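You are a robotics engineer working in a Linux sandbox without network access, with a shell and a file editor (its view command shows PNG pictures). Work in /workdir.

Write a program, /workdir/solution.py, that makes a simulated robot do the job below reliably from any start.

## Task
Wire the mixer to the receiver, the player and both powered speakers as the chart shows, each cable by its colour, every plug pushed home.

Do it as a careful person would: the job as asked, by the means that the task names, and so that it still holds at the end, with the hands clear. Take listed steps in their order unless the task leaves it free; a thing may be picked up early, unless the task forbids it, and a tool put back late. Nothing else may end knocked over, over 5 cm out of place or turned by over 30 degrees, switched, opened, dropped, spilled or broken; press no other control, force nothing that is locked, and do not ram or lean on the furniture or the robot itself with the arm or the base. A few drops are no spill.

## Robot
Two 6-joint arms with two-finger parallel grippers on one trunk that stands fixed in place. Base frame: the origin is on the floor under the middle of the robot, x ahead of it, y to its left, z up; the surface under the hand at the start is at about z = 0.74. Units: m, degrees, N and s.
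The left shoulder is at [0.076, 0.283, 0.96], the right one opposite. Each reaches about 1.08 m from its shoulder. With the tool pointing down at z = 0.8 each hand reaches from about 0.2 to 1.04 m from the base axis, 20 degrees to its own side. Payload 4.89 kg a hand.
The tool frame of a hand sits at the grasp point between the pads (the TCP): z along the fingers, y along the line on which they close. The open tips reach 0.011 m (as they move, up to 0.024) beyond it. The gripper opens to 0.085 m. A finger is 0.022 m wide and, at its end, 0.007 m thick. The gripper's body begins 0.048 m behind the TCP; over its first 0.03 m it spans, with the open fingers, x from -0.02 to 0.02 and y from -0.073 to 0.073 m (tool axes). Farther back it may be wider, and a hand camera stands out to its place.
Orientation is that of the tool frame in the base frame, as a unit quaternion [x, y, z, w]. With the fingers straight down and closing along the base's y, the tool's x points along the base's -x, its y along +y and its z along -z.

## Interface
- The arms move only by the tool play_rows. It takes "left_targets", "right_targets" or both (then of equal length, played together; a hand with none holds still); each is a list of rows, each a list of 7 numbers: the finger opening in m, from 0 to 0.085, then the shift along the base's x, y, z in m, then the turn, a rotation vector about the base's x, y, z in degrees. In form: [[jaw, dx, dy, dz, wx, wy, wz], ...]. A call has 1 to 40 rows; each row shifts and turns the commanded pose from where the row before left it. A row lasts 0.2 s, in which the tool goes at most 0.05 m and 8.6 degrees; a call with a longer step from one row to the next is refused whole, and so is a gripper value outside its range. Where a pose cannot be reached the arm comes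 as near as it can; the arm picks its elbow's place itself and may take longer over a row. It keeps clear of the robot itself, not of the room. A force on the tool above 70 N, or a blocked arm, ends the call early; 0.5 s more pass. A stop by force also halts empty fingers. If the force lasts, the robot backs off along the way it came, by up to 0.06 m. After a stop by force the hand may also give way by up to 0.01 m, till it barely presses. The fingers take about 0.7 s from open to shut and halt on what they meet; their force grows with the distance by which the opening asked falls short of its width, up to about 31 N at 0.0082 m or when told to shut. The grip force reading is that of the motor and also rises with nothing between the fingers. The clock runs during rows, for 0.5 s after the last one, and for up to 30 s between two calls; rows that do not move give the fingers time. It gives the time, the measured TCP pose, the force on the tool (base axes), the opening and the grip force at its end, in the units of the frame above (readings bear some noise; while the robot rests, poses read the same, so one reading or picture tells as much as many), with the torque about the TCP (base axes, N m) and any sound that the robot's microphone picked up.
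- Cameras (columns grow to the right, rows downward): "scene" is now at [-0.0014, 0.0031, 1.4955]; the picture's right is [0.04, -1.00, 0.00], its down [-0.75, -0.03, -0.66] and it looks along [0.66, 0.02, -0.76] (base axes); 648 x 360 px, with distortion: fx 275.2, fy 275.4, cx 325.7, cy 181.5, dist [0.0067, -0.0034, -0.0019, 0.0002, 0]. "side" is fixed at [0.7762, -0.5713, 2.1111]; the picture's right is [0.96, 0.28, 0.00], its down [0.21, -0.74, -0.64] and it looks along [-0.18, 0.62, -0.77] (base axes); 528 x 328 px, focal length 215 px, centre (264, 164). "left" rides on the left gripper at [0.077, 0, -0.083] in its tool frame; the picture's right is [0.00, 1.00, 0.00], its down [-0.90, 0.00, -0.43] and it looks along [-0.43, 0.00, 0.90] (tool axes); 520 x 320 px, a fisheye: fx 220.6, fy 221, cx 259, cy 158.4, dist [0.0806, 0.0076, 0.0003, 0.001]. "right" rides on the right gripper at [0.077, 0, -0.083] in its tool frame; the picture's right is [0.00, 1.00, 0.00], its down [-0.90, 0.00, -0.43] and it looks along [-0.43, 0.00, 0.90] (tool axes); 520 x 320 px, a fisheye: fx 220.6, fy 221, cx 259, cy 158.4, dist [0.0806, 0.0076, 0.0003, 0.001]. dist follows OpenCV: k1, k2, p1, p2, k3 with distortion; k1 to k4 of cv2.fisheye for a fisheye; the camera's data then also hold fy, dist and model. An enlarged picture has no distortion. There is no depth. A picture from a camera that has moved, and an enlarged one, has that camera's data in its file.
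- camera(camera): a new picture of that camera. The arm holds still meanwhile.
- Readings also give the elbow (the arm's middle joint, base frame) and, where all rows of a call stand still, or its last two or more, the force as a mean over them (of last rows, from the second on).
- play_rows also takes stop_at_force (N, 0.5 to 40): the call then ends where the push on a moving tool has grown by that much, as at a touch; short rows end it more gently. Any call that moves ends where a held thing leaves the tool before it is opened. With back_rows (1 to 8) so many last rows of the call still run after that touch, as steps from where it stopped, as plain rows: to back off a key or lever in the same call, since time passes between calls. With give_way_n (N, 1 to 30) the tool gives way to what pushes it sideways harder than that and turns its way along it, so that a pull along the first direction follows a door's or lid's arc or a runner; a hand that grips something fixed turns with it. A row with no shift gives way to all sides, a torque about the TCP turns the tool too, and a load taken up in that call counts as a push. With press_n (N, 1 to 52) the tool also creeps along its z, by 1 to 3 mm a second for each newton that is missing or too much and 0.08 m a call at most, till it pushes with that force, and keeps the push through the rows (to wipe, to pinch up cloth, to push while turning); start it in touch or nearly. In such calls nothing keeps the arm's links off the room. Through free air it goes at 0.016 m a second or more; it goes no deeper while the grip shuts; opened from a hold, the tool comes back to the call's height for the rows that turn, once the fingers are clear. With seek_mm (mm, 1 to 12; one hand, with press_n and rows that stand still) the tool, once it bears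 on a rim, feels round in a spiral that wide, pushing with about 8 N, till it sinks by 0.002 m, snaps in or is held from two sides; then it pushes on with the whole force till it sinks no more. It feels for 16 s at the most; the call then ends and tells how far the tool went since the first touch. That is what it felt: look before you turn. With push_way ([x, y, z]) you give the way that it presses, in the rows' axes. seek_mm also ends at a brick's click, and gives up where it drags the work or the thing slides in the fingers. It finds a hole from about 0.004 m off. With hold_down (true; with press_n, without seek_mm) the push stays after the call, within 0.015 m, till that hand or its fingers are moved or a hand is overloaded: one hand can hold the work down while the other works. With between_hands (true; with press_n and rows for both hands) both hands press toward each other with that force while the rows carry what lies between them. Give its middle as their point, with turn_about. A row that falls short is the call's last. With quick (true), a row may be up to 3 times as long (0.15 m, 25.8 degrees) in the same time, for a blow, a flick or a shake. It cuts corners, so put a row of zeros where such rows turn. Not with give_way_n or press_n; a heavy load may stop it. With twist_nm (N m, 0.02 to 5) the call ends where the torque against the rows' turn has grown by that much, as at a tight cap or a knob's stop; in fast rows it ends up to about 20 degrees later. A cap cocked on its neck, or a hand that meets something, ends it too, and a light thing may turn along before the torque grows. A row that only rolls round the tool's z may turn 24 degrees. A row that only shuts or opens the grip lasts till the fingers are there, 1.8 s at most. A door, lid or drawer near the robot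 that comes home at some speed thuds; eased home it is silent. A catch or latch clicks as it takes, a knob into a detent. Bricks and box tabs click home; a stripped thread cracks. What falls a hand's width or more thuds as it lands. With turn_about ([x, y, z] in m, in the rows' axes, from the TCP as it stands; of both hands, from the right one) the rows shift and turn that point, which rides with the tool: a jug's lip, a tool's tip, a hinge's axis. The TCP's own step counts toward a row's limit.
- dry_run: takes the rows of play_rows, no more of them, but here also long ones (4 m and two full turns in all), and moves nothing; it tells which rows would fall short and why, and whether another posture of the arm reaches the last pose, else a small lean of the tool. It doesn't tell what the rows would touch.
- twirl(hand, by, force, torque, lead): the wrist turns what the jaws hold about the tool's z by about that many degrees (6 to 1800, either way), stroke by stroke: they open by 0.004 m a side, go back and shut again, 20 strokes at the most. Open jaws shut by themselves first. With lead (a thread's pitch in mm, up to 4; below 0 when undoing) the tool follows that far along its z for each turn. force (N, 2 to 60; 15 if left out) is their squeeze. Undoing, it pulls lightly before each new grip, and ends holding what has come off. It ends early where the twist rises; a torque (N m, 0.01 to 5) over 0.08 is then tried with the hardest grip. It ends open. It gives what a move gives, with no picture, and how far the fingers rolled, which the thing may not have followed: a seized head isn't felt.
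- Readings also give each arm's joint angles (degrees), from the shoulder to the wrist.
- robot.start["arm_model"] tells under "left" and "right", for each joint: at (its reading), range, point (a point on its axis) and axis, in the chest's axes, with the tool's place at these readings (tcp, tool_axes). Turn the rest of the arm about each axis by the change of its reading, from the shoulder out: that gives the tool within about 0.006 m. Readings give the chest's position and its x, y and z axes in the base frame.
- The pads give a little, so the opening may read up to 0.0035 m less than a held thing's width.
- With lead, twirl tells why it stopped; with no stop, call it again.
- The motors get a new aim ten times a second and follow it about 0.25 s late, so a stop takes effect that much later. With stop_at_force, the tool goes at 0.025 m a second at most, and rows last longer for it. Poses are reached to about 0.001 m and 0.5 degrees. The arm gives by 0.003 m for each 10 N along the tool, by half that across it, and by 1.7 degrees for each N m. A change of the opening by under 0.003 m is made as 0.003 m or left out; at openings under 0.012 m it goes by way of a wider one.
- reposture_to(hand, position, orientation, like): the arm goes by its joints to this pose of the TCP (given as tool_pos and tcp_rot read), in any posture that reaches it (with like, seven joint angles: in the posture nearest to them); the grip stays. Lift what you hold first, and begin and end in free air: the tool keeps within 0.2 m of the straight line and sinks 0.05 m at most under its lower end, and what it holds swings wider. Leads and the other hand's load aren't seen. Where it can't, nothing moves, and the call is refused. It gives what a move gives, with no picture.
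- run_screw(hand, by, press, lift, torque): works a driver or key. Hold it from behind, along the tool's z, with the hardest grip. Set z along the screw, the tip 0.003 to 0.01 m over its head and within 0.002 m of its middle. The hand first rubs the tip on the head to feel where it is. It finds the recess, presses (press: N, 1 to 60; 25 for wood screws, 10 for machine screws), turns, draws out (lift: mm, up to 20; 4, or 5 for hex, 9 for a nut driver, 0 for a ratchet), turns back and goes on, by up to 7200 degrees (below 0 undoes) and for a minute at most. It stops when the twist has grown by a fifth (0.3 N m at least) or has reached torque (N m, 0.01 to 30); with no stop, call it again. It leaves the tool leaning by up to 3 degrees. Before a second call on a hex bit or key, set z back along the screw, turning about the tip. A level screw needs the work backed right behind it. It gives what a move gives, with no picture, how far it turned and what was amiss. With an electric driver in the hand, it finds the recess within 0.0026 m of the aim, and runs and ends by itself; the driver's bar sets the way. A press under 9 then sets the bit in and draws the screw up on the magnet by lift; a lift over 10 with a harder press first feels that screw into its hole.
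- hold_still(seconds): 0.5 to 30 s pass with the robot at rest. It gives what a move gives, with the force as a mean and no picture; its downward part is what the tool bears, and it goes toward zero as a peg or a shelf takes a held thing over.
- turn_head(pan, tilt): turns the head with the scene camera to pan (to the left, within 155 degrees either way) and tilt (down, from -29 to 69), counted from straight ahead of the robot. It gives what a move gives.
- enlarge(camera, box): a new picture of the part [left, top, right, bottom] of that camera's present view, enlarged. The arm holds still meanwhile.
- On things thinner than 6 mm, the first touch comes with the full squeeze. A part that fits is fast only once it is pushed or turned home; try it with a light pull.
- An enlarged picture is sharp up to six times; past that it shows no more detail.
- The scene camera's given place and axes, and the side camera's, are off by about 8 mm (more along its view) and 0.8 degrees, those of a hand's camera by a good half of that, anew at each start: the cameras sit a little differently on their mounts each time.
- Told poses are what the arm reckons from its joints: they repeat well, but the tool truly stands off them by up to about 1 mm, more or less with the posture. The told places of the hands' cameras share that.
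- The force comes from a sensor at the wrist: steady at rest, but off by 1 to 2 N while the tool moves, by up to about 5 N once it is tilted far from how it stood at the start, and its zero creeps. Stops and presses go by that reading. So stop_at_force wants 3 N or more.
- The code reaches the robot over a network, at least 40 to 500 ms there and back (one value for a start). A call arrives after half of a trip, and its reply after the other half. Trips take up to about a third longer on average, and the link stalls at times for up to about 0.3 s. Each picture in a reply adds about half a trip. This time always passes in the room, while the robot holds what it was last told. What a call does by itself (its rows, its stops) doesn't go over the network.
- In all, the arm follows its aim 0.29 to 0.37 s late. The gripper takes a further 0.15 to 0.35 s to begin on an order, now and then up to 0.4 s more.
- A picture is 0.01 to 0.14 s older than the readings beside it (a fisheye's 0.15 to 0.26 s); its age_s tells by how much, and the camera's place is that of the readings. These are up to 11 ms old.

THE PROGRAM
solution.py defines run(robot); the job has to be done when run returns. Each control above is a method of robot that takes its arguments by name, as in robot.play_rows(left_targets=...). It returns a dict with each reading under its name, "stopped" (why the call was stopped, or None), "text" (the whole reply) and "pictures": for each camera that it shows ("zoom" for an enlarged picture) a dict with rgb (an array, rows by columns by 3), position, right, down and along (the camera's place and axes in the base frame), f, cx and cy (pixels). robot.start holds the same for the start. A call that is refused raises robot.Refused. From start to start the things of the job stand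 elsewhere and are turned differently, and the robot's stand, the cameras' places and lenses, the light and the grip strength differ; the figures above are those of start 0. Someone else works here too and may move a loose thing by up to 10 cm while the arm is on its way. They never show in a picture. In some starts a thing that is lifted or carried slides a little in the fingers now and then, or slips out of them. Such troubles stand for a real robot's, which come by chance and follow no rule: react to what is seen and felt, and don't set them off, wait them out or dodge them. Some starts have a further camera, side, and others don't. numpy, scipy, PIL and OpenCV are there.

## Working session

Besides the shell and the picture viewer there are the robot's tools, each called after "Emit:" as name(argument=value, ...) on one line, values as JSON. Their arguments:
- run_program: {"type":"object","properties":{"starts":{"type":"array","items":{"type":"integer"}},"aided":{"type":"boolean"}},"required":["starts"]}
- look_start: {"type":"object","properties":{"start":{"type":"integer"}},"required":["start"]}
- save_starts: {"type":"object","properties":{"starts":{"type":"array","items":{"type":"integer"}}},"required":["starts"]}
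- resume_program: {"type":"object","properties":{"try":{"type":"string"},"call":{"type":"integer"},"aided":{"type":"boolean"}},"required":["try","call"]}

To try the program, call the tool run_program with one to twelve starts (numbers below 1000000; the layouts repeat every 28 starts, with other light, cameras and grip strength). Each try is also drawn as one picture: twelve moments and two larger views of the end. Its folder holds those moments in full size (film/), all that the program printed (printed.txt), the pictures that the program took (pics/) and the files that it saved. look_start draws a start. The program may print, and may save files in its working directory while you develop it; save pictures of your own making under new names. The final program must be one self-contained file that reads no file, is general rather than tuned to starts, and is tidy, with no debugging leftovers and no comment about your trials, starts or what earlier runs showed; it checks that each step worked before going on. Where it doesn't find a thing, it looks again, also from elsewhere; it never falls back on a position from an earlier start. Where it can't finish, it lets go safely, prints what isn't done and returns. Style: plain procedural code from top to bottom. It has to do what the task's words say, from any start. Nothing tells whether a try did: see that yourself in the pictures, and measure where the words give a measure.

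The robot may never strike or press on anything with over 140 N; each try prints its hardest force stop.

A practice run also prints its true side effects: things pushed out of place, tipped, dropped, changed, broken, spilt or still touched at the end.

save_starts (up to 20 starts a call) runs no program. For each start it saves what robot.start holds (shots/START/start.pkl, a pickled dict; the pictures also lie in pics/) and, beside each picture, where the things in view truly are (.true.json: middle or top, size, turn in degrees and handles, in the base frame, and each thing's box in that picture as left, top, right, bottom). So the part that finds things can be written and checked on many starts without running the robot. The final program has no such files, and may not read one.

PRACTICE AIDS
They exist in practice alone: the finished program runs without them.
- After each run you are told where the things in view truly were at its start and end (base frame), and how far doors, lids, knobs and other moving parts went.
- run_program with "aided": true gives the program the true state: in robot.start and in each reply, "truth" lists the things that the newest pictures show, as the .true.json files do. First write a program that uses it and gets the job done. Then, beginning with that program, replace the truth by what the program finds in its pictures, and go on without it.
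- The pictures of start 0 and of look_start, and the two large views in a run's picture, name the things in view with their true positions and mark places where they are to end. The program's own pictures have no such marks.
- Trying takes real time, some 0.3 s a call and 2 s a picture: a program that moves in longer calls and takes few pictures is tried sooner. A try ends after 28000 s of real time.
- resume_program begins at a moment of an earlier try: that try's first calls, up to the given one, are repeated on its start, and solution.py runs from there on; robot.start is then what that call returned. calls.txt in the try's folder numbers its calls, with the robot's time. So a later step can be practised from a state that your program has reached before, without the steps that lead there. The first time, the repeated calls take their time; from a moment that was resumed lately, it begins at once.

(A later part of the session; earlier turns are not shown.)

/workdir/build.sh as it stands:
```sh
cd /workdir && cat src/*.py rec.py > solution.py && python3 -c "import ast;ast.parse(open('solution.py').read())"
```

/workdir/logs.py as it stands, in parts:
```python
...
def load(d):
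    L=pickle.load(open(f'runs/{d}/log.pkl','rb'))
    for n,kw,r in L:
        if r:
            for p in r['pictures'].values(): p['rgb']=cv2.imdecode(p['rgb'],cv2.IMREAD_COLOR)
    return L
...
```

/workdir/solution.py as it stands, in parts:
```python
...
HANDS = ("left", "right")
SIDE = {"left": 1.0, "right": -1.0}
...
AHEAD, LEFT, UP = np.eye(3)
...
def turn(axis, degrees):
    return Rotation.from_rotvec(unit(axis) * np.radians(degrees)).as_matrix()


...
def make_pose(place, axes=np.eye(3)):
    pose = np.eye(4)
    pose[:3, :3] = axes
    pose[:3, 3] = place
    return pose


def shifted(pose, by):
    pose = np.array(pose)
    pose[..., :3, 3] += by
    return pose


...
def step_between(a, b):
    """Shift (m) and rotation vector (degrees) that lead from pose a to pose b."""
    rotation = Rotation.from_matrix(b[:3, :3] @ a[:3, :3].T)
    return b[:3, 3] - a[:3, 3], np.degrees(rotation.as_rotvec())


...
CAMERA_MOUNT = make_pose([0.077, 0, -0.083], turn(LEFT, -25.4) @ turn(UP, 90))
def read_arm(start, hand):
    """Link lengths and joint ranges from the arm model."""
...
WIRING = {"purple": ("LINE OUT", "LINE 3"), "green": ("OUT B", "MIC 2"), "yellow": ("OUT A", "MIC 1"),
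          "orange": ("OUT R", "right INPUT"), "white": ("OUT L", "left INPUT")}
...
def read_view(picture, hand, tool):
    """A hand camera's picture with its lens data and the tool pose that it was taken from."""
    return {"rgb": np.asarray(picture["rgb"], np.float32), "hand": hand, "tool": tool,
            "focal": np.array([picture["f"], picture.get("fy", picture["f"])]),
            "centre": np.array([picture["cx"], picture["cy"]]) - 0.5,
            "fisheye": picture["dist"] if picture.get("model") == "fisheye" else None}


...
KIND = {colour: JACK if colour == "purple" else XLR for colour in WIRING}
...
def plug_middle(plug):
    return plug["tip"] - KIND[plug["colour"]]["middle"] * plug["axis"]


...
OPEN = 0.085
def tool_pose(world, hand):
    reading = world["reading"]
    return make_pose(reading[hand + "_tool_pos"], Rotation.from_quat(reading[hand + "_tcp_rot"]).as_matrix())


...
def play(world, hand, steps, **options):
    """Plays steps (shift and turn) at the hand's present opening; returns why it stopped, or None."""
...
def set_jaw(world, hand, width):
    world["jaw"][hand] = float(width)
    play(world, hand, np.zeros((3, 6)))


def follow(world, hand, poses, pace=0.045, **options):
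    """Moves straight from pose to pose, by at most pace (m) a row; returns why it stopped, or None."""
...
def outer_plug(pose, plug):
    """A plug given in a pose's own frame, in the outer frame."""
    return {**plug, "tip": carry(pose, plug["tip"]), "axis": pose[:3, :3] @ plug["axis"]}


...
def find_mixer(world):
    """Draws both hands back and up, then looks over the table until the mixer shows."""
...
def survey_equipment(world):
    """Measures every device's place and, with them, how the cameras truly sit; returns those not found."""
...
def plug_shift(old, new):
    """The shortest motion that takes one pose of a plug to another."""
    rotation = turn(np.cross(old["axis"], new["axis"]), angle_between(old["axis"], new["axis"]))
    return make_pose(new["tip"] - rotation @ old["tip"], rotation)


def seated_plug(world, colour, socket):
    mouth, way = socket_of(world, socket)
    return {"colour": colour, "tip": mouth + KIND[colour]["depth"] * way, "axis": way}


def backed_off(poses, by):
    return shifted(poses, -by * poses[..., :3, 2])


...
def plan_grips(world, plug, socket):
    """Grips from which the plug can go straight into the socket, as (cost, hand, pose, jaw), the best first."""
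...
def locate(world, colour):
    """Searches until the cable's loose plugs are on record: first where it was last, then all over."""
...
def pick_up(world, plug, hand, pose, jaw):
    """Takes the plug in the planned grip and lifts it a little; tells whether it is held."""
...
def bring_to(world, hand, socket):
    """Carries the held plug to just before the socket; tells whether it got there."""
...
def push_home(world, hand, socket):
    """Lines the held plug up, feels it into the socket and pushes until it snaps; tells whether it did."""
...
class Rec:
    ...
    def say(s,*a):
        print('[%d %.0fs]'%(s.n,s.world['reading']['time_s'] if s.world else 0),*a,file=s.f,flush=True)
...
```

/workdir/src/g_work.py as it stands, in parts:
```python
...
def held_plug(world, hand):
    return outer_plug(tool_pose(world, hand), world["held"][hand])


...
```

View /workdir/v/m1.png

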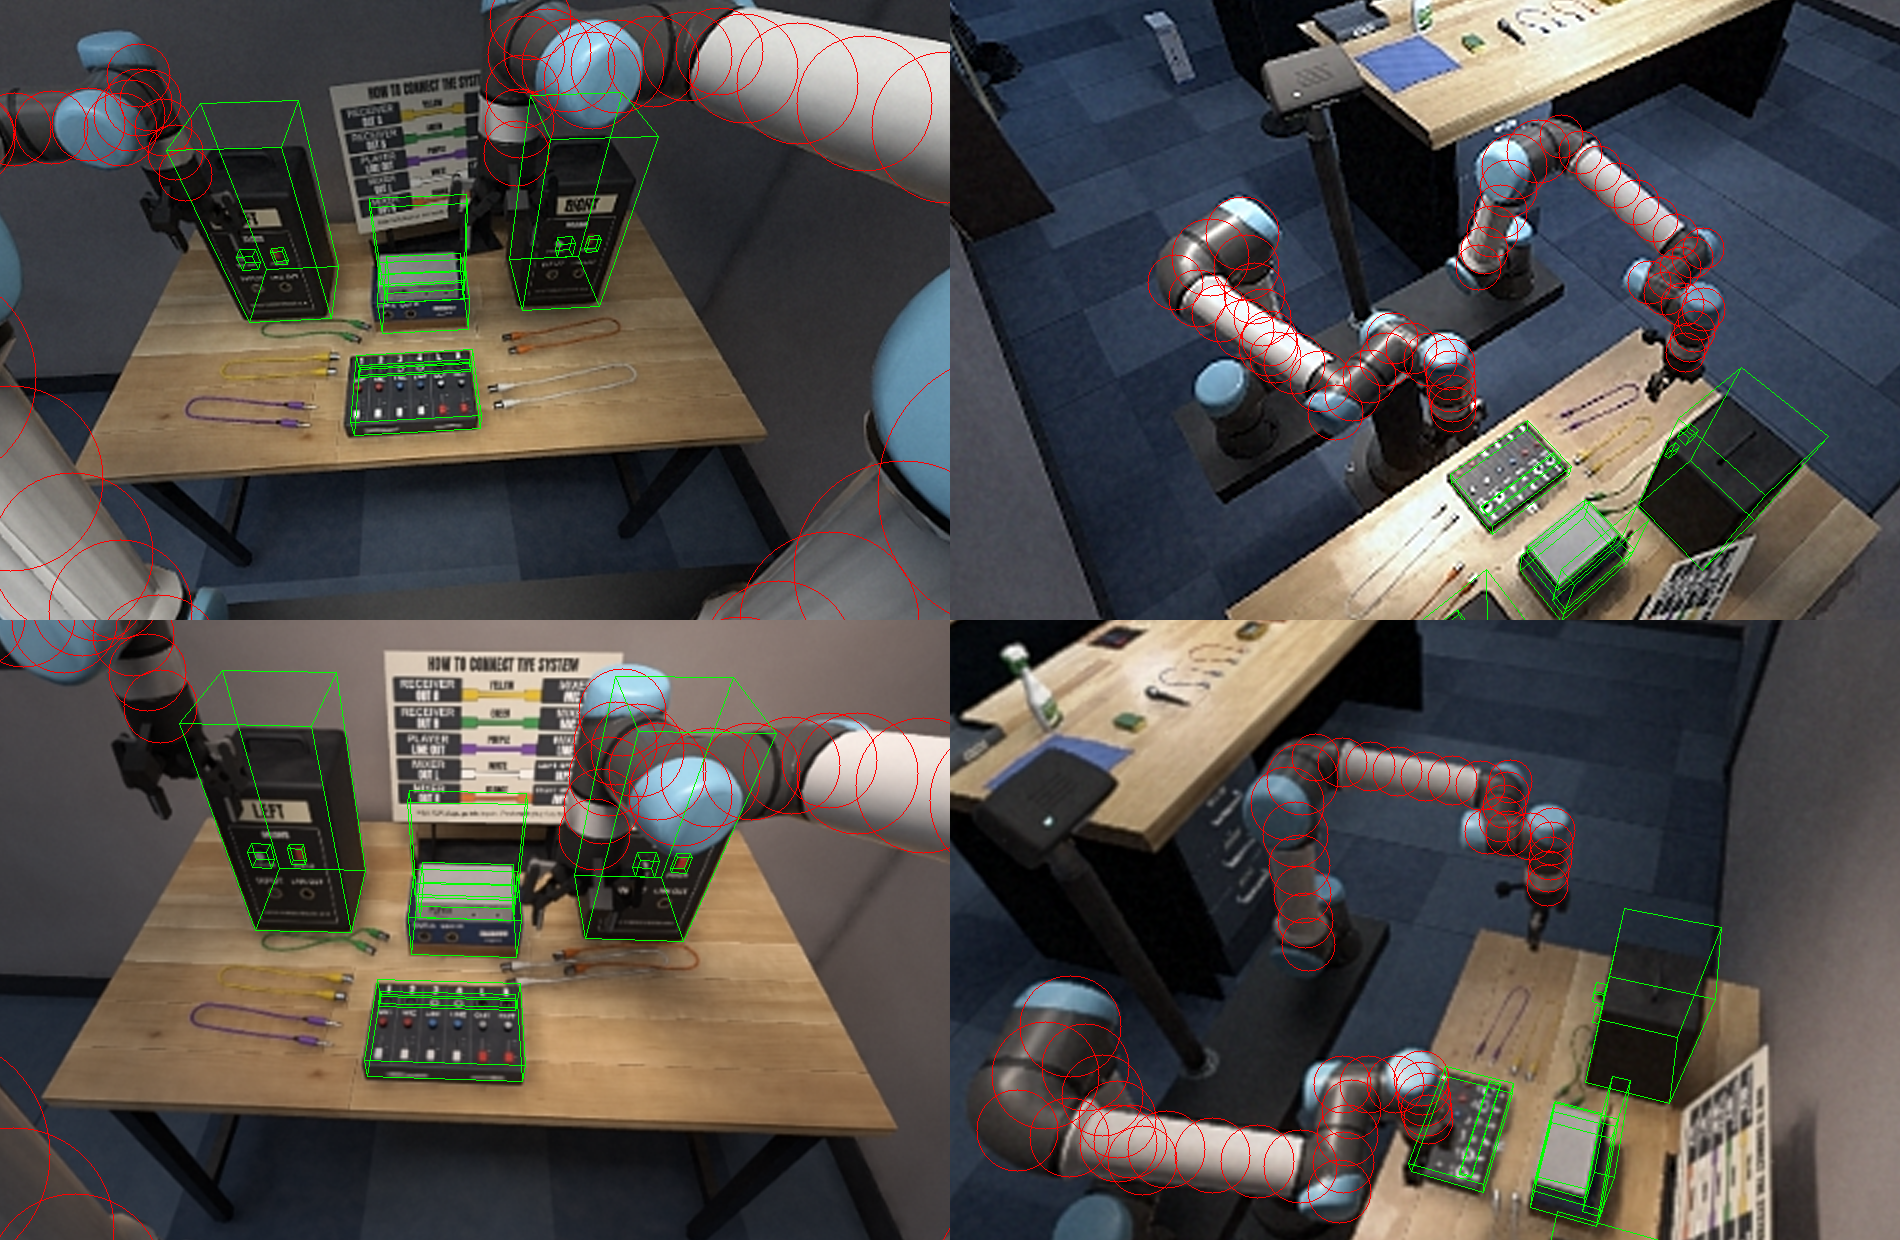

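```bash
cd /workdir && python3 - <<'E'
import pickle
F={pickle.load(open(f'shots/{k}/start.pkl','rb'))['pictures']['scene']['f']:k for k in range(12)}
assert len(F)==12
open('x_push.py','w').write('STARTS=%r\n'%F+'''
WORKING_LEANS=(56,)
def _run(robot):
    start = robot.start
    world = {"robot": robot, "reading": start, "heard": "", "jaw": dict.fromkeys(HANDS, OPEN),
             "arms": {hand: read_arm(start, hand) for hand in HANDS},
             "lenses": {hand: read_view(start["pictures"][hand], hand, None) for hand in HANDS},
             "mount": dict.fromkeys(HANDS, CAMERA_MOUNT), "gains": {}, "devices": {}, "seated": {}, "cables": {},
             "plugs": {}, "held": {}, "last seen": {}, "tries": dict.fromkeys(WIRING, 0), "tried": []}
    R.world = world; s=STARTS[start['pictures']['scene']['f']]
    colour,socket,name=[('yellow','OUT A','yellow female plug'),('yellow','MIC 1','yellow male plug'),('purple','LINE 3' if s%2 else 'LINE OUT','purple jack plug')][s//4]
    strat=['seek','press','plain','give'][s%4]
    find_mixer(world); survey_equipment(world)
    plugs=locate(world,colour); T=[t['centre'] for t in start['truth'] if t['name']==name]
    if colour!='purple': plugs=[min(plugs,key=lambda p:np.linalg.norm(plug_middle(p)-T[0]))]
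    cost,hand,pose,jaw,plug=min([(*P,p) for p in plugs for P in plan_grips(world,p,socket)[:1]],key=lambda o:o[0])
    assert pick_up(world,plug,hand,pose,jaw) and bring_to(world,hand,socket)
    home=seated_plug(world,colour,socket); way=home['axis']; depth=KIND[colour]['depth']
    nominal=plug_shift(held_plug(world,hand),home)@tool_pose(world,hand)
    assert push_home(world,hand,socket); world['seated'].clear()
    y=nominal[:3,1]; ac=np.cross(y,way); Fr=np.stack([ac,y,way],1)
    def force(): return np.array(world['reading'][hand+'_ft_force'])
    def regrip():
        set_jaw(world,hand,2*KIND[colour]['radius']+0.008); follow(world,hand,[nominal],0.005); f0=force(); set_jaw(world,hand,0)
        P=tool_pose(world,hand); world['held'][hand]=outer_plug(np.linalg.inv(P),home); f=force()-f0
        follow(world,hand,[shifted(P,-(depth+0.012)*way)],0.005)
        return P,f0
    def rel(P): return ((tool_pose(world,hand)[:3,3]-P[:3,3])@Fr*1000).round(1)
    P,f0=regrip()
    if strat=='plain':
        follow(world,hand,[shifted(P,-(depth+0.002)*way)],0.005); world['heard']=''
        for k in range(20):
            play(world,hand,[np.r_[0.002*way,0,0,0],np.zeros(6)]); R.say('PROF',rel(P),((force()-f0)@Fr).round(1))
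            if 'snap' in world['heard']: break
        P,f0=regrip()
    for a,l,ang in [(0,0,0),(1,0,0),(-1,0,0),(0,1,0),(0,0,6),(0,0,-6),(2,0,0),(-2,0,0),(0,2,0),(1.5,0,5),(-1.5,0,-5),(3,0,0),(-3,0,0)]:
        piv=make_pose(home['tip']); Q=shifted(piv@make_pose(0,turn(y,ang) if ang else np.eye(3))@np.linalg.inv(piv)@P,(a*ac+l*y)/1000)
        follow(world,hand,[shifted(Q,-(depth+0.004)*way)],0.005); world['heard']=''; t0=world['reading']['time_s']
        if strat=='seek': play(world,hand,np.zeros((3,6)),press_n=22,seek_mm=4,push_way=way.tolist())
        if strat=='press': play(world,hand,np.zeros((12,6)),press_n=20,push_way=way.tolist())
        if strat=='plain': follow(world,hand,[shifted(Q,0.005*way)],0.003,stop_at_force=20)
        if strat=='give': follow(world,hand,[shifted(Q,0.005*way)],0.003,stop_at_force=20,give_way_n=3)
        ok='snap' in world['heard']
        R.say('TRIAL',strat,socket,(a,l,ang),'OK' if ok else 'FAIL',rel(P),((force()-f0)@Fr).round(1),(step_between(Q,tool_pose(world,hand))[1]@Fr).round(1),round(world['reading']['time_s']-t0,1))
        if not ok:
            follow(world,hand,[shifted(tool_pose(world,hand),-(depth+0.012+rel(P)[2]/1000)*way)],0.005)
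            if not push_home(world,hand,socket): break
            world['seated'].clear()
        P,f0=regrip()
    t0=world['reading']['time_s']; follow(world,hand,[backed_off(tool_pose(world,hand),0.1)],stop_at_force=10); t1=world['reading']['time_s']
    P=tool_pose(world,hand); follow(world,hand,[P@make_pose(0,turn(UP,60*np.sign(world['reading'][hand+'_joint angles'][6])*SIDE[hand]))],stop_at_force=10)
    R.say('GUARD',t1-t0,world['reading']['time_s']-t1,world['reading']['stopped'])
''')
E
sh build.sh && cat x_push.py >> solution.py
```

```text
(no output)
```

Emit:
run_program(starts=[0,1,2,3,4,5,6,7,9,10], aided=true)

```text
start 0: the program ran to its end; ended at 356 s after 137 calls; force stops 0; side effects: pa yellow a is still touched; picture: runs/011_start0/film.png
truly, at the start (base frame, m): white cable middle [0.714, -0.254, 0.743]; white female plug middle [0.66, -0.1, 0.749], turned -175.0 degrees; white male plug middle [0.701, -0.092, 0.749], turned 19.0 degrees; orange cable middle [0.743, -0.336, 0.744]; orange female plug middle [0.7, -0.208, 0.749], turned -169.0 degrees; orange male plug middle [0.737, -0.191, 0.749], turned 148.0 degrees; yellow cable middle [0.653, 0.36, 0.743]; yellow female plug middle [0.617, 0.237, 0.749], turned 25.0 degrees; yellow male plug middle [0.658, 0.231, 0.749], turned 137.0 degrees; green cable middle [0.76, 0.305, 0.743]; green female plug middle [0.74, 0.198, 0.749], turned -9.0 degrees; green male plug middle [0.777, 0.177, 0.749], turned 9.0 degrees; purple cable middle [0.559, 0.379, 0.743]; purple jack plug middle [0.518, 0.248, 0.747], turned 9.0 degrees; purple jack plug middle [0.559, 0.241, 0.747], turned 156.0 degrees; demo mixer right output middle [0.577, -0.07, 0.78], slid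 to -0.0 (shut 0.0, open 0.0)
truly, at the end (base frame, m): white cable middle [0.714, -0.254, 0.743]; white female plug middle [0.66, -0.1, 0.749], turned -175.0 degrees; white male plug middle [0.701, -0.092, 0.749], turned 19.0 degrees; orange cable middle [0.743, -0.336, 0.744]; orange female plug middle [0.7, -0.208, 0.749], turned -169.0 degrees; orange male plug middle [0.737, -0.191, 0.749], turned 148.0 degrees; yellow cable middle [0.585, 0.086, 0.807]; yellow female plug middle [0.622, 0.032, 0.874], turned 109.0 degrees; yellow male plug middle [0.679, 0.219, 0.754], turned -138.0 degrees; green cable middle [0.76, 0.305, 0.743]; green female plug middle [0.74, 0.198, 0.749], turned -9.0 degrees; green male plug middle [0.777, 0.177, 0.749], turned 9.0 degrees; purple cable middle [0.559, 0.379, 0.743]; purple jack plug middle [0.518, 0.248, 0.747], turned 17.0 degrees; purple jack plug middle [0.559, 0.241, 0.747], turned 149.0 degrees; demo mixer left output middle [0.577, -0.03, 0.78], slid to -0.0 (shut 0.0, open 0.0)
truly, parts that move: demo mixer right output slides from 0 (shut) to 0 (open) mm: -0 at the start, -0 to -0 on the way, -0 at the end; demo mixer channel one socket slides from 0 (shut) to 0 (open) mm: -0 at the start, -0 to -0 on the way, -0 at the end; right demo speaker input slides from 0 (shut) to 0 (open) mm: 0 at the start, 0 to 0 on the way, 0 at the end; right demo speaker link output slides from 0 (shut) to 0 (open) mm: 0 at the start, 0 to 0 on the way, 0 at the end; demo mixer left output slides from 0 (shut) to 0 (open) mm: -0 at the start, -0 to -0 on the way, -0 at the end; demo mixer channel two socket slides from 0 (shut) to 0 (open) mm: -0 at the start, -0 to -0 on the way, -0 at the end; left demo speaker link output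 slides from 0 (shut) to 0 (open) mm: 0 at the start, 0 to 0 on the way, 0 at the end; receiver output b slides from 0 (shut) to 0 (open) mm: 0 at the start, 0 to 0 on the way, 0 at the end
REAL {'play_rows': (108, 672), 'enlarge': (29, 72)} 758 cpu 12

start 1: the program ran to its end; ended at 466 s after 232 calls; force stops 0; side effects: pa yellow a is still touched; picture: runs/011_start1/film.png
truly, at the start (base frame, m): white cable middle [0.522, -0.34, 0.743]; white female plug middle [0.531, -0.177, 0.749], turned 162.0 degrees; white male plug middle [0.572, -0.185, 0.749], turned 0.0 degrees; orange cable middle [0.643, -0.216, 0.743]; orange female plug middle [0.714, -0.091, 0.749], turned 139.0 degrees; orange male plug middle [0.747, -0.117, 0.749], turned -28.0 degrees; yellow cable middle [0.645, 0.355, 0.743]; yellow female plug middle [0.662, 0.228, 0.749], turned 51.0 degrees; yellow male plug middle [0.702, 0.24, 0.749], turned 154.0 degrees; green cable middle [0.807, 0.28, 0.743]; green female plug middle [0.772, 0.168, 0.749], turned -8.0 degrees; green male plug middle [0.81, 0.149, 0.749], turned -7.0 degrees; purple cable middle [0.49, 0.368, 0.743]; purple jack plug middle [0.513, 0.232, 0.747], turned 41.0 degrees; purple jack plug middle [0.552, 0.245, 0.747], turned -177.0 degrees; demo mixer right output middle [0.627, -0.07, 0.78], slid to -0.0 (shut 0.0, open 0.0)
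truly, at the end (base frame, m): white cable middle [0.522, -0.34, 0.743]; white female plug middle [0.531, -0.177, 0.749], turned 162.0 degrees; white male plug middle [0.572, -0.185, 0.749], turned 0.0 degrees; orange cable middle [0.643, -0.216, 0.743]; orange female plug middle [0.714, -0.091, 0.749], turned 139.0 degrees; orange male plug middle [0.747, -0.117, 0.749], turned -28.0 degrees; yellow cable middle [0.682, 0.039, 0.839]; yellow female plug middle [0.677, 0.142, 0.847], turned 108.0 degrees; yellow male plug middle [0.707, 0.134, 0.75], turned 159.0 degrees; green cable middle [0.807, 0.28, 0.743]; green female plug middle [0.772, 0.168, 0.749], turned -8.0 degrees; green male plug middle [0.81, 0.149, 0.749], turned -7.0 degrees; purple cable middle [0.49, 0.368, 0.743]; purple jack plug middle [0.513, 0.232, 0.747], turned 41.0 degrees; purple jack plug middle [0.552, 0.245, 0.747], turned -177.0 degrees; demo mixer channel one socket middle [0.627, 0.13, 0.78], slid to -0.0 (shut 0.0, open 0.0)
truly, parts that move: demo mixer right output slides from 0 (shut) to 0 (open) mm: -0 at the start, -0 to -0 on the way, -0 at the end; demo mixer channel one socket slides from 0 (shut) to 0 (open) mm: -0 at the start, -0 to -0 on the way, -0 at the end; right demo speaker input slides from 0 (shut) to 0 (open) mm: 0 at the start, 0 to 0 on the way, 0 at the end; right demo speaker link output slides from 0 (shut) to 0 (open) mm: 0 at the start, 0 to 0 on the way, 0 at the end; demo mixer left output slides from 0 (shut) to 0 (open) mm: -0 at the start, -0 to -0 on the way, -0 at the end; demo mixer channel two socket slides from 0 (shut) to 0 (open) mm: -0 at the start, -0 to -0 on the way, -0 at the end; left demo speaker link output slides from 0 (shut)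 to 0 (open) mm: 0 at the start, 0 to 0 on the way, 0 at the end; left demo speaker input slides from 0 (shut) to 0 (open) mm: 0 at the start, 0 to 0 on the way, 0 at the end
REAL {'play_rows': (185, 914), 'enlarge': (47, 95)} 1028 cpu 15

start 2: the program ran to its end; ended at 93 s after 42 calls; force stops 1, the hardest at 70 N; side effects: none; picture: runs/011_start2/film.png
truly, at the start (base frame, m): white cable middle [0.361, -0.406, 0.737]; white female plug middle [0.414, -0.251, 0.749], turned -30.0 degrees; white male plug middle [0.451, -0.272, 0.749], turned -26.0 degrees; orange cable middle [0.704, -0.404, 0.743]; orange female plug middle [0.67, -0.271, 0.749], turned -168.0 degrees; orange male plug middle [0.71, -0.258, 0.749], turned 155.0 degrees; yellow cable middle [0.506, 0.228, 0.751]; yellow female plug middle [0.548, 0.116, 0.749], turned -145.0 degrees; yellow male plug middle [0.571, 0.115, 0.749], turned -145.0 degrees; green cable middle [0.63, 0.17, 0.743]; green female plug middle [0.632, 0.041, 0.749], turned 54.0 degrees; green male plug middle [0.673, 0.049, 0.749], turned 157.0 degrees; purple cable middle [0.481, 0.253, 0.746]; purple jack plug middle [0.411, 0.141, 0.749], turned 171.0 degrees; purple jack plug middle [0.452, 0.121, 0.747], turned 171.0 degrees; left demo speaker input middle [0.736, 0.255, 0.845], slid to 0.0 (shut 0.0, open 0.0)
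truly, at the end (base frame, m): white cable middle [0.361, -0.406, 0.737]; white female plug middle [0.414, -0.251, 0.749], turned -30.0 degrees; white male plug middle [0.451, -0.272, 0.749], turned -26.0 degrees; orange cable middle [0.704, -0.404, 0.743]; orange female plug middle [0.67, -0.271, 0.749], turned -168.0 degrees; orange male plug middle [0.71, -0.258, 0.749], turned 155.0 degrees; yellow cable middle [0.514, 0.21, 0.752]; yellow female plug middle [0.531, 0.087, 0.749], turned -154.0 degrees; yellow male plug middle [0.556, 0.091, 0.749], turned -145.0 degrees; green cable middle [0.63, 0.17, 0.743]; green female plug middle [0.632, 0.041, 0.749], turned 54.0 degrees; green male plug middle [0.673, 0.049, 0.749], turned 157.0 degrees; purple cable middle [0.489, 0.249, 0.748]; purple jack plug middle [0.412, 0.139, 0.749], turned 153.0 degrees; purple jack plug middle [0.451, 0.121, 0.747], turned 169.0 degrees; demo mixer channel one socket middle [0.527, 0.03, 0.78], slid to -0.0 (shut 0.0, open 0.0)
truly, parts that move: left demo speaker input slides from 0 (shut) to 0 (open) mm: 0 at the start, 0 to 0 on the way, 0 at the end; right demo speaker input slides from 0 (shut) to 0 (open) mm: 0 at the start, 0 to 0 on the way, 0 at the end; demo mixer right output slides from 0 (shut) to 0 (open) mm: -0 at the start, -0 to -0 on the way, -0 at the end; right demo speaker link output slides from 0 (shut) to 0 (open) mm: 0 at the start, 0 to 0 on the way, 0 at the end; demo mixer left output slides from 0 (shut) to 0 (open) mm: -0 at the start, -0 to -0 on the way, -0 at the end; demo mixer channel two socket slides from 0 (shut) to 0 (open) mm: -0 at the start, -0 to -0 on the way, -0 at the end; left demo speaker link output slides from 0 (shut) to 0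 (open) mm: 0 at the start, 0 to 0 on the way, 0 at the end; demo mixer channel one socket slides from 0 (shut) to 0 (open) mm: -0 at the start, -0 to -0 on the way, -0 at the end
Traceback (most recent call last):
  File "solution.py", line 1482, in run
    try: _run(R)
         ~~~~^^^
  File "solution.py", line 1504, in _run
    assert pick_up(world,plug,hand,pose,jaw) and bring_to(world,hand,socket)
           ^^^^^^^^^^^^^^^^^^^^^^^^^^^^^^^^^^^^^^^^^^^^^^^^^^^^^^^^^^^^^^^^^
AssertionError

REAL {'play_rows': (25, 114), 'enlarge': (17, 55)} 184 cpu 12

start 3: the program ran to its end; ended at 444 s after 224 calls; force stops 0; side effects: pa yellow a is still touched; picture: runs/011_start3/film.png
truly, at the start (base frame, m): white cable middle [0.549, -0.316, 0.743]; white female plug middle [0.502, -0.16, 0.749], turned -178.0 degrees; white male plug middle [0.542, -0.153, 0.749], turned 16.0 degrees; orange cable middle [0.69, -0.347, 0.743]; orange female plug middle [0.643, -0.212, 0.749], turned -173.0 degrees; orange male plug middle [0.684, -0.204, 0.749], turned 22.0 degrees; yellow cable middle [0.636, 0.341, 0.743]; yellow female plug middle [0.611, 0.215, 0.749], turned 30.0 degrees; yellow male plug middle [0.653, 0.214, 0.749], turned 143.0 degrees; green cable middle [0.753, 0.279, 0.743]; green female plug middle [0.709, 0.168, 0.749], turned -9.0 degrees; green male plug middle [0.746, 0.148, 0.749], turned 0.0 degrees; purple cable middle [0.531, 0.389, 0.743]; purple jack plug middle [0.487, 0.259, 0.747], turned 8.0 degrees; purple jack plug middle [0.528, 0.251, 0.747], turned 155.0 degrees; left demo speaker input middle [0.786, 0.355, 0.845], slid to 0.0 (shut 0.0, open 0.0)
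truly, at the end (base frame, m): white cable middle [0.549, -0.316, 0.743]; white female plug middle [0.502, -0.16, 0.749], turned -178.0 degrees; white male plug middle [0.542, -0.153, 0.749], turned 16.0 degrees; orange cable middle [0.69, -0.347, 0.743]; orange female plug middle [0.643, -0.212, 0.749], turned -173.0 degrees; orange male plug middle [0.684, -0.204, 0.749], turned 22.0 degrees; yellow cable middle [0.699, 0.103, 0.864]; yellow female plug middle [0.627, 0.109, 0.875], turned 112.0 degrees; yellow male plug middle [0.647, 0.156, 0.75], turned -114.0 degrees; green cable middle [0.753, 0.279, 0.743]; green female plug middle [0.708, 0.168, 0.749], turned 3.0 degrees; green male plug middle [0.747, 0.147, 0.749], turned -18.0 degrees; purple cable middle [0.531, 0.389, 0.743]; purple jack plug middle [0.487, 0.259, 0.747], turned 8.0 degrees; purple jack plug middle [0.528, 0.251, 0.747], turned 155.0 degrees; demo mixer channel one socket middle [0.577, 0.13, 0.78], slid to -0.0 (shut 0.0, open 0.0)
truly, parts that move: left demo speaker input slides from 0 (shut) to 0 (open) mm: 0 at the start, 0 to 0 on the way, 0 at the end; demo mixer channel one socket slides from 0 (shut) to 0 (open) mm: -0 at the start, -0 to -0 on the way, -0 at the end; right demo speaker input slides from 0 (shut) to 0 (open) mm: 0 at the start, 0 to 0 on the way, 0 at the end; right demo speaker link output slides from 0 (shut) to 0 (open) mm: 0 at the start, 0 to 0 on the way, 0 at the end; demo mixer left output slides from 0 (shut) to 0 (open) mm: -0 at the start, -0 to -0 on the way, -0 at the end; demo mixer channel two socket slides from 0 (shut) to 0 (open) mm: -0 at the start, -0 to -0 on the way, -0 at the end; receiver output a slides from 0 (shut) to 0 (open) mm: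 0 at the start, 0 to 0 on the way, 0 at the end; left demo speaker link output slides from 0 (shut) to 0 (open) mm: 0 at the start, 0 to 0 on the way, 0 at the end
REAL {'play_rows': (179, 814), 'enlarge': (45, 104)} 935 cpu 16

start 4: the program ran to its end; ended at 373 s after 139 calls; force stops 0; side effects: pa yellow b is still touched; picture: runs/011_start4/film.png
truly, at the start (base frame, m): white cable middle [0.674, -0.211, 0.745]; white female plug middle [0.637, -0.053, 0.749], turned -3.0 degrees; white male plug middle [0.683, -0.048, 0.75], turned -1.0 degrees; orange cable middle [0.715, -0.064, 0.743]; orange female plug middle [0.765, 0.07, 0.749], turned 145.0 degrees; orange male plug middle [0.801, 0.05, 0.749], turned -21.0 degrees; yellow cable middle [0.766, 0.448, 0.743]; yellow female plug middle [0.711, 0.331, 0.749], turned 17.0 degrees; yellow male plug middle [0.752, 0.32, 0.749], turned 129.0 degrees; green cable middle [0.832, 0.399, 0.743]; green female plug middle [0.815, 0.272, 0.749], turned 47.0 degrees; green male plug middle [0.857, 0.273, 0.749], turned 151.0 degrees; purple cable middle [0.545, 0.475, 0.743]; purple jack plug middle [0.596, 0.347, 0.747], turned 153.0 degrees; purple jack plug middle [0.632, 0.368, 0.747], turned -159.0 degrees; demo mixer channel one socket middle [0.677, 0.23, 0.78], slid to -0.0 (shut 0.0, open 0.0)
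truly, at the end (base frame, m): white cable middle [0.674, -0.211, 0.745]; white female plug middle [0.637, -0.053, 0.749], turned -3.0 degrees; white male plug middle [0.683, -0.048, 0.75], turned -1.0 degrees; orange cable middle [0.715, -0.064, 0.743]; orange female plug middle [0.765, 0.07, 0.749], turned 145.0 degrees; orange male plug middle [0.801, 0.05, 0.749], turned -21.0 degrees; yellow cable middle [0.68, 0.418, 0.863]; yellow female plug middle [0.691, 0.339, 0.75], turned -175.0 degrees; yellow male plug middle [0.621, 0.29, 0.884], turned 165.0 degrees; green cable middle [0.832, 0.399, 0.743]; green female plug middle [0.815, 0.272, 0.749], turned 47.0 degrees; green male plug middle [0.857, 0.273, 0.749], turned 151.0 degrees; purple cable middle [0.545, 0.475, 0.743]; purple jack plug middle [0.596, 0.347, 0.747], turned 153.0 degrees; purple jack plug middle [0.632, 0.368, 0.747], turned -159.0 degrees; demo mixer channel one socket middle [0.677, 0.23, 0.78], slid to 0.0 (shut 0.0, open 0.0)
truly, parts that move: demo mixer channel one socket slides from 0 (shut) to 0 (open) mm: -0 at the start, -0 to -0 on the way, 0 at the end; demo mixer right output slides from 0 (shut) to 0 (open) mm: -0 at the start, -0 to -0 on the way, -0 at the end; demo mixer channel two socket slides from 0 (shut) to 0 (open) mm: -0 at the start, -0 to -0 on the way, -0 at the end; right demo speaker input slides from 0 (shut) to 0 (open) mm: 0 at the start, 0 to 0 on the way, 0 at the end; right demo speaker link output slides from 0 (shut) to 0 (open) mm: 0 at the start, 0 to 0 on the way, 0 at the end; demo mixer left output slides from 0 (shut) to 0 (open) mm: -0 at the start, -0 to -0 on the way, -0 at the end; receiver output a slides from 0 (shut) to 0 (open) mm: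 0 at the start, 0 to 0 on the way, 0 at the end; left demo speaker link output slides from 0 (shut) to 0 (open) mm: 0 at the start, 0 to 0 on the way, 0 at the end
REAL {'play_rows': (118, 695), 'enlarge': (21, 67)} 774 cpu 10

start 5: the program ran to its end; ended at 396 s after 209 calls; force stops 0; side effects: pa yellow b is still touched; pa yellow cable is still touched; picture: runs/011_start5/film.png
truly, at the start (base frame, m): white cable middle [0.612, -0.315, 0.743]; white female plug middle [0.533, -0.172, 0.749], turned -166.0 degrees; white male plug middle [0.571, -0.157, 0.749], turned 28.0 degrees; orange cable middle [0.742, -0.284, 0.743]; orange female plug middle [0.691, -0.155, 0.749], turned -163.0 degrees; orange male plug middle [0.728, -0.139, 0.749], turned 113.0 degrees; yellow cable middle [0.622, 0.428, 0.743]; yellow female plug middle [0.596, 0.303, 0.749], turned 30.0 degrees; yellow male plug middle [0.638, 0.301, 0.749], turned 142.0 degrees; green cable middle [0.744, 0.323, 0.743]; green female plug middle [0.701, 0.203, 0.749], turned 5.0 degrees; green male plug middle [0.742, 0.194, 0.749], turned 132.0 degrees; purple cable middle [0.502, 0.443, 0.743]; purple jack plug middle [0.478, 0.307, 0.747], turned 17.0 degrees; purple jack plug middle [0.52, 0.306, 0.747], turned 164.0 degrees; demo mixer right output middle [0.577, -0.02, 0.78], slid to -0.0 (shut 0.0, open 0.0)
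truly, at the end (base frame, m): white cable middle [0.612, -0.315, 0.743]; white female plug middle [0.533, -0.172, 0.749], turned -166.0 degrees; white male plug middle [0.571, -0.157, 0.749], turned 28.0 degrees; orange cable middle [0.742, -0.284, 0.743]; orange female plug middle [0.691, -0.155, 0.749], turned -163.0 degrees; orange male plug middle [0.728, -0.139, 0.749], turned 113.0 degrees; yellow cable middle [0.484, 0.229, 0.915]; yellow female plug middle [0.564, 0.26, 0.765], turned -175.0 degrees; yellow male plug middle [0.494, 0.183, 0.883], turned 151.0 degrees; green cable middle [0.744, 0.323, 0.743]; green female plug middle [0.701, 0.203, 0.749], turned 5.0 degrees; green male plug middle [0.742, 0.194, 0.749], turned 132.0 degrees; purple cable middle [0.502, 0.443, 0.743]; purple jack plug middle [0.478, 0.307, 0.747], turned 17.0 degrees; purple jack plug middle [0.52, 0.306, 0.747], turned 164.0 degrees; demo mixer left output middle [0.577, 0.02, 0.78], slid to -0.0 (shut 0.0, open 0.0)
truly, parts that move: demo mixer right output slides from 0 (shut) to 0 (open) mm: -0 at the start, -0 to -0 on the way, -0 at the end; demo mixer channel one socket slides from 0 (shut) to 0 (open) mm: -0 at the start, -0 to -0 on the way, 0 at the end; right demo speaker input slides from 0 (shut) to 0 (open) mm: 0 at the start, 0 to 0 on the way, 0 at the end; right demo speaker link output slides from 0 (shut) to 0 (open) mm: 0 at the start, 0 to 0 on the way, 0 at the end; demo mixer left output slides from 0 (shut) to 0 (open) mm: -0 at the start, -0 to -0 on the way, -0 at the end; demo mixer channel two socket slides from 0 (shut) to 0 (open) mm: -0 at the start, -0 to -0 on the way, -0 at the end; left demo speaker link output slides from 0 (shut) to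 0 (open) mm: 0 at the start, 0 to 0 on the way, 0 at the end; left demo speaker input slides from 0 (shut) to 0 (open) mm: 0 at the start, 0 to 0 on the way, 0 at the end
REAL {'play_rows': (168, 701), 'enlarge': (41, 90)} 805 cpu 14

start 6: the program ran to its end; ended at 540 s after 267 calls; force stops 0; side effects: pa yellow b is still touched; picture: runs/011_start6/film.png
truly, at the start (base frame, m): white cable middle [0.795, -0.278, 0.743]; white female plug middle [0.822, -0.142, 0.749], turned -177.0 degrees; white male plug middle [0.861, -0.129, 0.749], turned 130.0 degrees; orange cable middle [0.896, -0.358, 0.743]; orange female plug middle [0.851, -0.226, 0.749], turned -167.0 degrees; orange male plug middle [0.89, -0.212, 0.749], turned 126.0 degrees; yellow cable middle [0.728, 0.308, 0.746]; yellow female plug middle [0.756, 0.184, 0.749], turned 17.0 degrees; yellow male plug middle [0.797, 0.198, 0.749], turned 24.0 degrees; green cable middle [0.854, 0.254, 0.743]; green female plug middle [0.873, 0.127, 0.749], turned 61.0 degrees; green male plug middle [0.913, 0.14, 0.749], turned 166.0 degrees; purple cable middle [0.696, 0.324, 0.744]; purple jack plug middle [0.67, 0.189, 0.747], turned 177.0 degrees; purple jack plug middle [0.703, 0.187, 0.747], turned 176.0 degrees; demo mixer right output middle [0.727, -0.12, 0.78], slid to -0.0 (shut 0.0, open 0.0)
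truly, at the end (base frame, m): white cable middle [0.795, -0.278, 0.743]; white female plug middle [0.822, -0.142, 0.749], turned -177.0 degrees; white male plug middle [0.861, -0.129, 0.749], turned 130.0 degrees; orange cable middle [0.896, -0.358, 0.743]; orange female plug middle [0.851, -0.226, 0.749], turned -167.0 degrees; orange male plug middle [0.89, -0.212, 0.749], turned 126.0 degrees; yellow cable middle [0.736, 0.068, 0.848]; yellow female plug middle [0.654, 0.13, 0.751], turned 94.0 degrees; yellow male plug middle [0.644, 0.083, 0.885], turned 152.0 degrees; green cable middle [0.854, 0.254, 0.743]; green female plug middle [0.874, 0.127, 0.749], turned 29.0 degrees; green male plug middle [0.913, 0.14, 0.749], turned 177.0 degrees; purple cable middle [0.775, 0.108, 0.787]; purple jack plug middle [0.704, 0.205, 0.747], turned 44.0 degrees; purple jack plug middle [0.664, 0.182, 0.748], turned 56.0 degrees; demo mixer left output middle [0.727, -0.08, 0.78], slid to -0.0 (shut 0.0, open 0.0)
truly, parts that move: demo mixer right output slides from 0 (shut) to 0 (open) mm: -0 at the start, -0 to -0 on the way, -0 at the end; right demo speaker input slides from 0 (shut) to 0 (open) mm: 0 at the start, 0 to 0 on the way, 0 at the end; right demo speaker link output slides from 0 (shut) to 0 (open) mm: 0 at the start, 0 to 0 on the way, 0 at the end; demo mixer left output slides from 0 (shut) to 0 (open) mm: -0 at the start, -0 to -0 on the way, -0 at the end; demo mixer channel two socket slides from 0 (shut) to 0 (open) mm: -0 at the start, -0 to -0 on the way, -0 at the end; left demo speaker link output slides from 0 (shut) to 0 (open) mm: 0 at the start, 0 to 0 on the way, 0 at the end; left demo speaker input slides from 0 (shut) to 0 (open)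 mm: 0 at the start, 0 to 0 on the way, 0 at the end; demo mixer channel one socket slides from 0 (shut) to 0 (open) mm: -0 at the start, -0 to -0 on the way, 0 at the end
REAL {'play_rows': (214, 1172), 'enlarge': (53, 128)} 1314 cpu 16

start 7: the program ran to its end; ended at 446 s after 237 calls; force stops 0; side effects: pa yellow b is still touched; picture: runs/011_start7/film.png
truly, at the start (base frame, m): white cable middle [0.591, -0.301, 0.743]; white female plug middle [0.567, -0.14, 0.749], turned 174.0 degrees; white male plug middle [0.608, -0.139, 0.749], turned 8.0 degrees; orange cable middle [0.787, -0.256, 0.743]; orange female plug middle [0.792, -0.113, 0.749], turned 166.0 degrees; orange male plug middle [0.832, -0.12, 0.749], turned 1.0 degrees; yellow cable middle [0.681, 0.418, 0.743]; yellow female plug middle [0.653, 0.293, 0.749], turned 29.0 degrees; yellow male plug middle [0.695, 0.291, 0.749], turned 142.0 degrees; green cable middle [0.796, 0.35, 0.743]; green female plug middle [0.792, 0.226, 0.749], turned 15.0 degrees; green male plug middle [0.835, 0.225, 0.749], turned 23.0 degrees; purple cable middle [0.513, 0.425, 0.743]; purple jack plug middle [0.522, 0.288, 0.747], turned 31.0 degrees; purple jack plug middle [0.563, 0.297, 0.747], turned 178.0 degrees; left demo speaker input middle [0.836, 0.405, 0.845], slid to 0.0 (shut 0.0, open 0.0)
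truly, at the end (base frame, m): white cable middle [0.591, -0.301, 0.743]; white female plug middle [0.567, -0.14, 0.749], turned 174.0 degrees; white male plug middle [0.608, -0.139, 0.749], turned 8.0 degrees; orange cable middle [0.787, -0.256, 0.743]; orange female plug middle [0.792, -0.113, 0.749], turned 166.0 degrees; orange male plug middle [0.832, -0.12, 0.749], turned 1.0 degrees; yellow cable middle [0.578, 0.359, 0.863]; yellow female plug middle [0.614, 0.292, 0.75], turned -147.0 degrees; yellow male plug middle [0.556, 0.219, 0.884], turned -176.0 degrees; green cable middle [0.796, 0.35, 0.743]; green female plug middle [0.792, 0.226, 0.749], turned 15.0 degrees; green male plug middle [0.835, 0.225, 0.749], turned 23.0 degrees; purple cable middle [0.513, 0.425, 0.743]; purple jack plug middle [0.522, 0.288, 0.747], turned 31.0 degrees; purple jack plug middle [0.563, 0.297, 0.747], turned 178.0 degrees; demo mixer left output middle [0.627, 0.02, 0.78], slid to -0.0 (shut 0.0, open 0.0)
truly, parts that move: left demo speaker input slides from 0 (shut) to 0 (open) mm: 0 at the start, 0 to 0 on the way, 0 at the end; demo mixer right output slides from 0 (shut) to 0 (open) mm: -0 at the start, -0 to -0 on the way, -0 at the end; demo mixer channel one socket slides from 0 (shut) to 0 (open) mm: -0 at the start, -0 to -0 on the way, 0 at the end; right demo speaker input slides from 0 (shut) to 0 (open) mm: 0 at the start, 0 to 0 on the way, 0 at the end; right demo speaker link output slides from 0 (shut) to 0 (open) mm: 0 at the start, 0 to 0 on the way, 0 at the end; demo mixer left output slides from 0 (shut) to 0 (open) mm: -0 at the start, -0 to -0 on the way, -0 at the end; receiver output a slides from 0 (shut) to 0 (open) mm: 0 at the start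, 0 to 0 on the way, 0 at the end; left demo speaker link output slides from 0 (shut) to 0 (open) mm: 0 at the start, 0 to 0 on the way, 0 at the end
REAL {'play_rows': (188, 895), 'enlarge': (49, 95)} 1011 cpu 19

start 9: the program ran to its end; ended at 260 s after 123 calls; force stops 0; side effects: pa purple b is still touched; picture: runs/011_start9/film.png
truly, at the start (base frame, m): white cable middle [0.594, -0.421, 0.743]; white female plug middle [0.533, -0.269, 0.749], turned -172.0 degrees; white male plug middle [0.573, -0.259, 0.749], turned 22.0 degrees; orange cable middle [0.738, -0.333, 0.743]; orange female plug middle [0.687, -0.201, 0.749], turned -166.0 degrees; orange male plug middle [0.725, -0.189, 0.749], turned 32.0 degrees; yellow cable middle [0.587, 0.336, 0.743]; yellow female plug middle [0.623, 0.21, 0.749], turned 32.0 degrees; yellow male plug middle [0.67, 0.238, 0.749], turned 94.0 degrees; green cable middle [0.674, 0.247, 0.745]; green female plug middle [0.691, 0.121, 0.749], turned 20.0 degrees; green male plug middle [0.731, 0.13, 0.749], turned 18.0 degrees; purple cable middle [0.483, 0.314, 0.743]; purple jack plug middle [0.454, 0.18, 0.747], turned 15.0 degrees; purple jack plug middle [0.496, 0.177, 0.747], turned 162.0 degrees; left demo speaker input middle [0.786, 0.305, 0.845], slid to 0.0 (shut 0.0, open 0.0)
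truly, at the end (base frame, m): white cable middle [0.594, -0.421, 0.743]; white female plug middle [0.533, -0.269, 0.749], turned -172.0 degrees; white male plug middle [0.573, -0.259, 0.749], turned 22.0 degrees; orange cable middle [0.738, -0.333, 0.743]; orange female plug middle [0.687, -0.201, 0.749], turned -166.0 degrees; orange male plug middle [0.725, -0.189, 0.749], turned 32.0 degrees; yellow cable middle [0.587, 0.336, 0.743]; yellow female plug middle [0.623, 0.21, 0.749], turned 32.0 degrees; yellow male plug middle [0.67, 0.238, 0.749], turned 94.0 degrees; green cable middle [0.674, 0.247, 0.745]; green female plug middle [0.691, 0.121, 0.749], turned 20.0 degrees; green male plug middle [0.731, 0.13, 0.749], turned 18.0 degrees; purple cable middle [0.565, -0.016, 0.846]; purple jack plug middle [0.519, 0.14, 0.762], turned 74.0 degrees; purple jack plug middle [0.485, -0.001, 0.875], turned 160.0 degrees; demo mixer right output middle [0.577, -0.12, 0.78], slid to -0.0 (shut 0.0, open 0.0)
truly, parts that move: left demo speaker input slides from 0 (shut) to 0 (open) mm: 0 at the start, 0 to 0 on the way, 0 at the end; demo mixer right output slides from 0 (shut) to 0 (open) mm: -0 at the start, -0 to -0 on the way, -0 at the end; right demo speaker input slides from 0 (shut) to 0 (open) mm: 0 at the start, 0 to 0 on the way, 0 at the end; right demo speaker link output slides from 0 (shut) to 0 (open) mm: 0 at the start, 0 to 0 on the way, 0 at the end; demo mixer left output slides from 0 (shut) to 0 (open) mm: -0 at the start, -0 to -0 on the way, -0 at the end; demo mixer channel two socket slides from 0 (shut) to 0 (open) mm: -0 at the start, -0 to -0 on the way, -0 at the end; receiver output a slides from 0 (shut) to 0 (open) mm: 0 at the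 start, 0 to 0 on the way, 0 at the end; left demo speaker link output slides from 0 (shut) to 0 (open) mm: 0 at the start, 0 to 0 on the way, 0 at the end
REAL {'play_rows': (92, 471), 'enlarge': (31, 78)} 565 cpu 13

start 10: the program ran to its end; ended at 491 s after 247 calls; force stops 0; side effects: pa purple b is still touched; picture: runs/011_start10/film.png
truly, at the start (base frame, m): white cable middle [0.483, -0.327, 0.742]; white female plug middle [0.546, -0.176, 0.749], turned -29.0 degrees; white male plug middle [0.582, -0.198, 0.749], turned -29.0 degrees; orange cable middle [0.798, -0.293, 0.743]; orange female plug middle [0.756, -0.16, 0.749], turned -167.0 degrees; orange male plug middle [0.795, -0.147, 0.749], turned 94.0 degrees; yellow cable middle [0.694, 0.368, 0.743]; yellow female plug middle [0.671, 0.242, 0.749], turned 35.0 degrees; yellow male plug middle [0.712, 0.241, 0.749], turned 145.0 degrees; green cable middle [0.741, 0.291, 0.743]; green female plug middle [0.739, 0.159, 0.749], turned -168.0 degrees; green male plug middle [0.775, 0.18, 0.749], turned -168.0 degrees; purple cable middle [0.509, 0.357, 0.743]; purple jack plug middle [0.517, 0.22, 0.747], turned 30.0 degrees; purple jack plug middle [0.558, 0.229, 0.747], turned 177.0 degrees; left demo speaker input middle [0.836, 0.355, 0.845], slid to 0.0 (shut 0.0, open 0.0)
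truly, at the end (base frame, m): white cable middle [0.483, -0.327, 0.742]; white female plug middle [0.546, -0.176, 0.749], turned -29.0 degrees; white male plug middle [0.582, -0.198, 0.749], turned -29.0 degrees; orange cable middle [0.798, -0.293, 0.743]; orange female plug middle [0.756, -0.16, 0.749], turned -167.0 degrees; orange male plug middle [0.795, -0.147, 0.749], turned 94.0 degrees; yellow cable middle [0.694, 0.368, 0.743]; yellow female plug middle [0.671, 0.242, 0.749], turned 35.0 degrees; yellow male plug middle [0.712, 0.241, 0.749], turned 145.0 degrees; green cable middle [0.741, 0.291, 0.743]; green female plug middle [0.739, 0.159, 0.749], turned -168.0 degrees; green male plug middle [0.775, 0.18, 0.749], turned -168.0 degrees; purple cable middle [0.633, -0.001, 0.837]; purple jack plug middle [0.599, 0.197, 0.761], turned 21.0 degrees; purple jack plug middle [0.67, -0.046, 0.934], turned 101.0 degrees; demo mixer right output middle [0.627, -0.07, 0.78], slid to -0.0 (shut 0.0, open 0.0)
truly, parts that move: left demo speaker input slides from 0 (shut) to 0 (open) mm: 0 at the start, 0 to 0 on the way, 0 at the end; demo mixer right output slides from 0 (shut) to 0 (open) mm: -0 at the start, -0 to -0 on the way, -0 at the end; demo mixer channel one socket slides from 0 (shut) to 0 (open) mm: -0 at the start, -0 to -0 on the way, -0 at the end; right demo speaker input slides from 0 (shut) to 0 (open) mm: 0 at the start, 0 to 0 on the way, 0 at the end; right demo speaker link output slides from 0 (shut) to 0 (open) mm: 0 at the start, 0 to 0 on the way, 0 at the end; demo mixer left output slides from 0 (shut) to 0 (open) mm: -0 at the start, -0 to -0 on the way, -0 at the end; demo mixer channel two socket slides from 0 (shut) to 0 (open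) mm: -0 at the start, -0 to -0 on the way, -0 at the end; receiver output a slides from 0 (shut) to 0 (open) mm: 0 at the start, 0 to 0 on the way, 0 at the end
REAL {'play_rows': (202, 924), 'enlarge': (45, 90)} 1034 cpu 17
```

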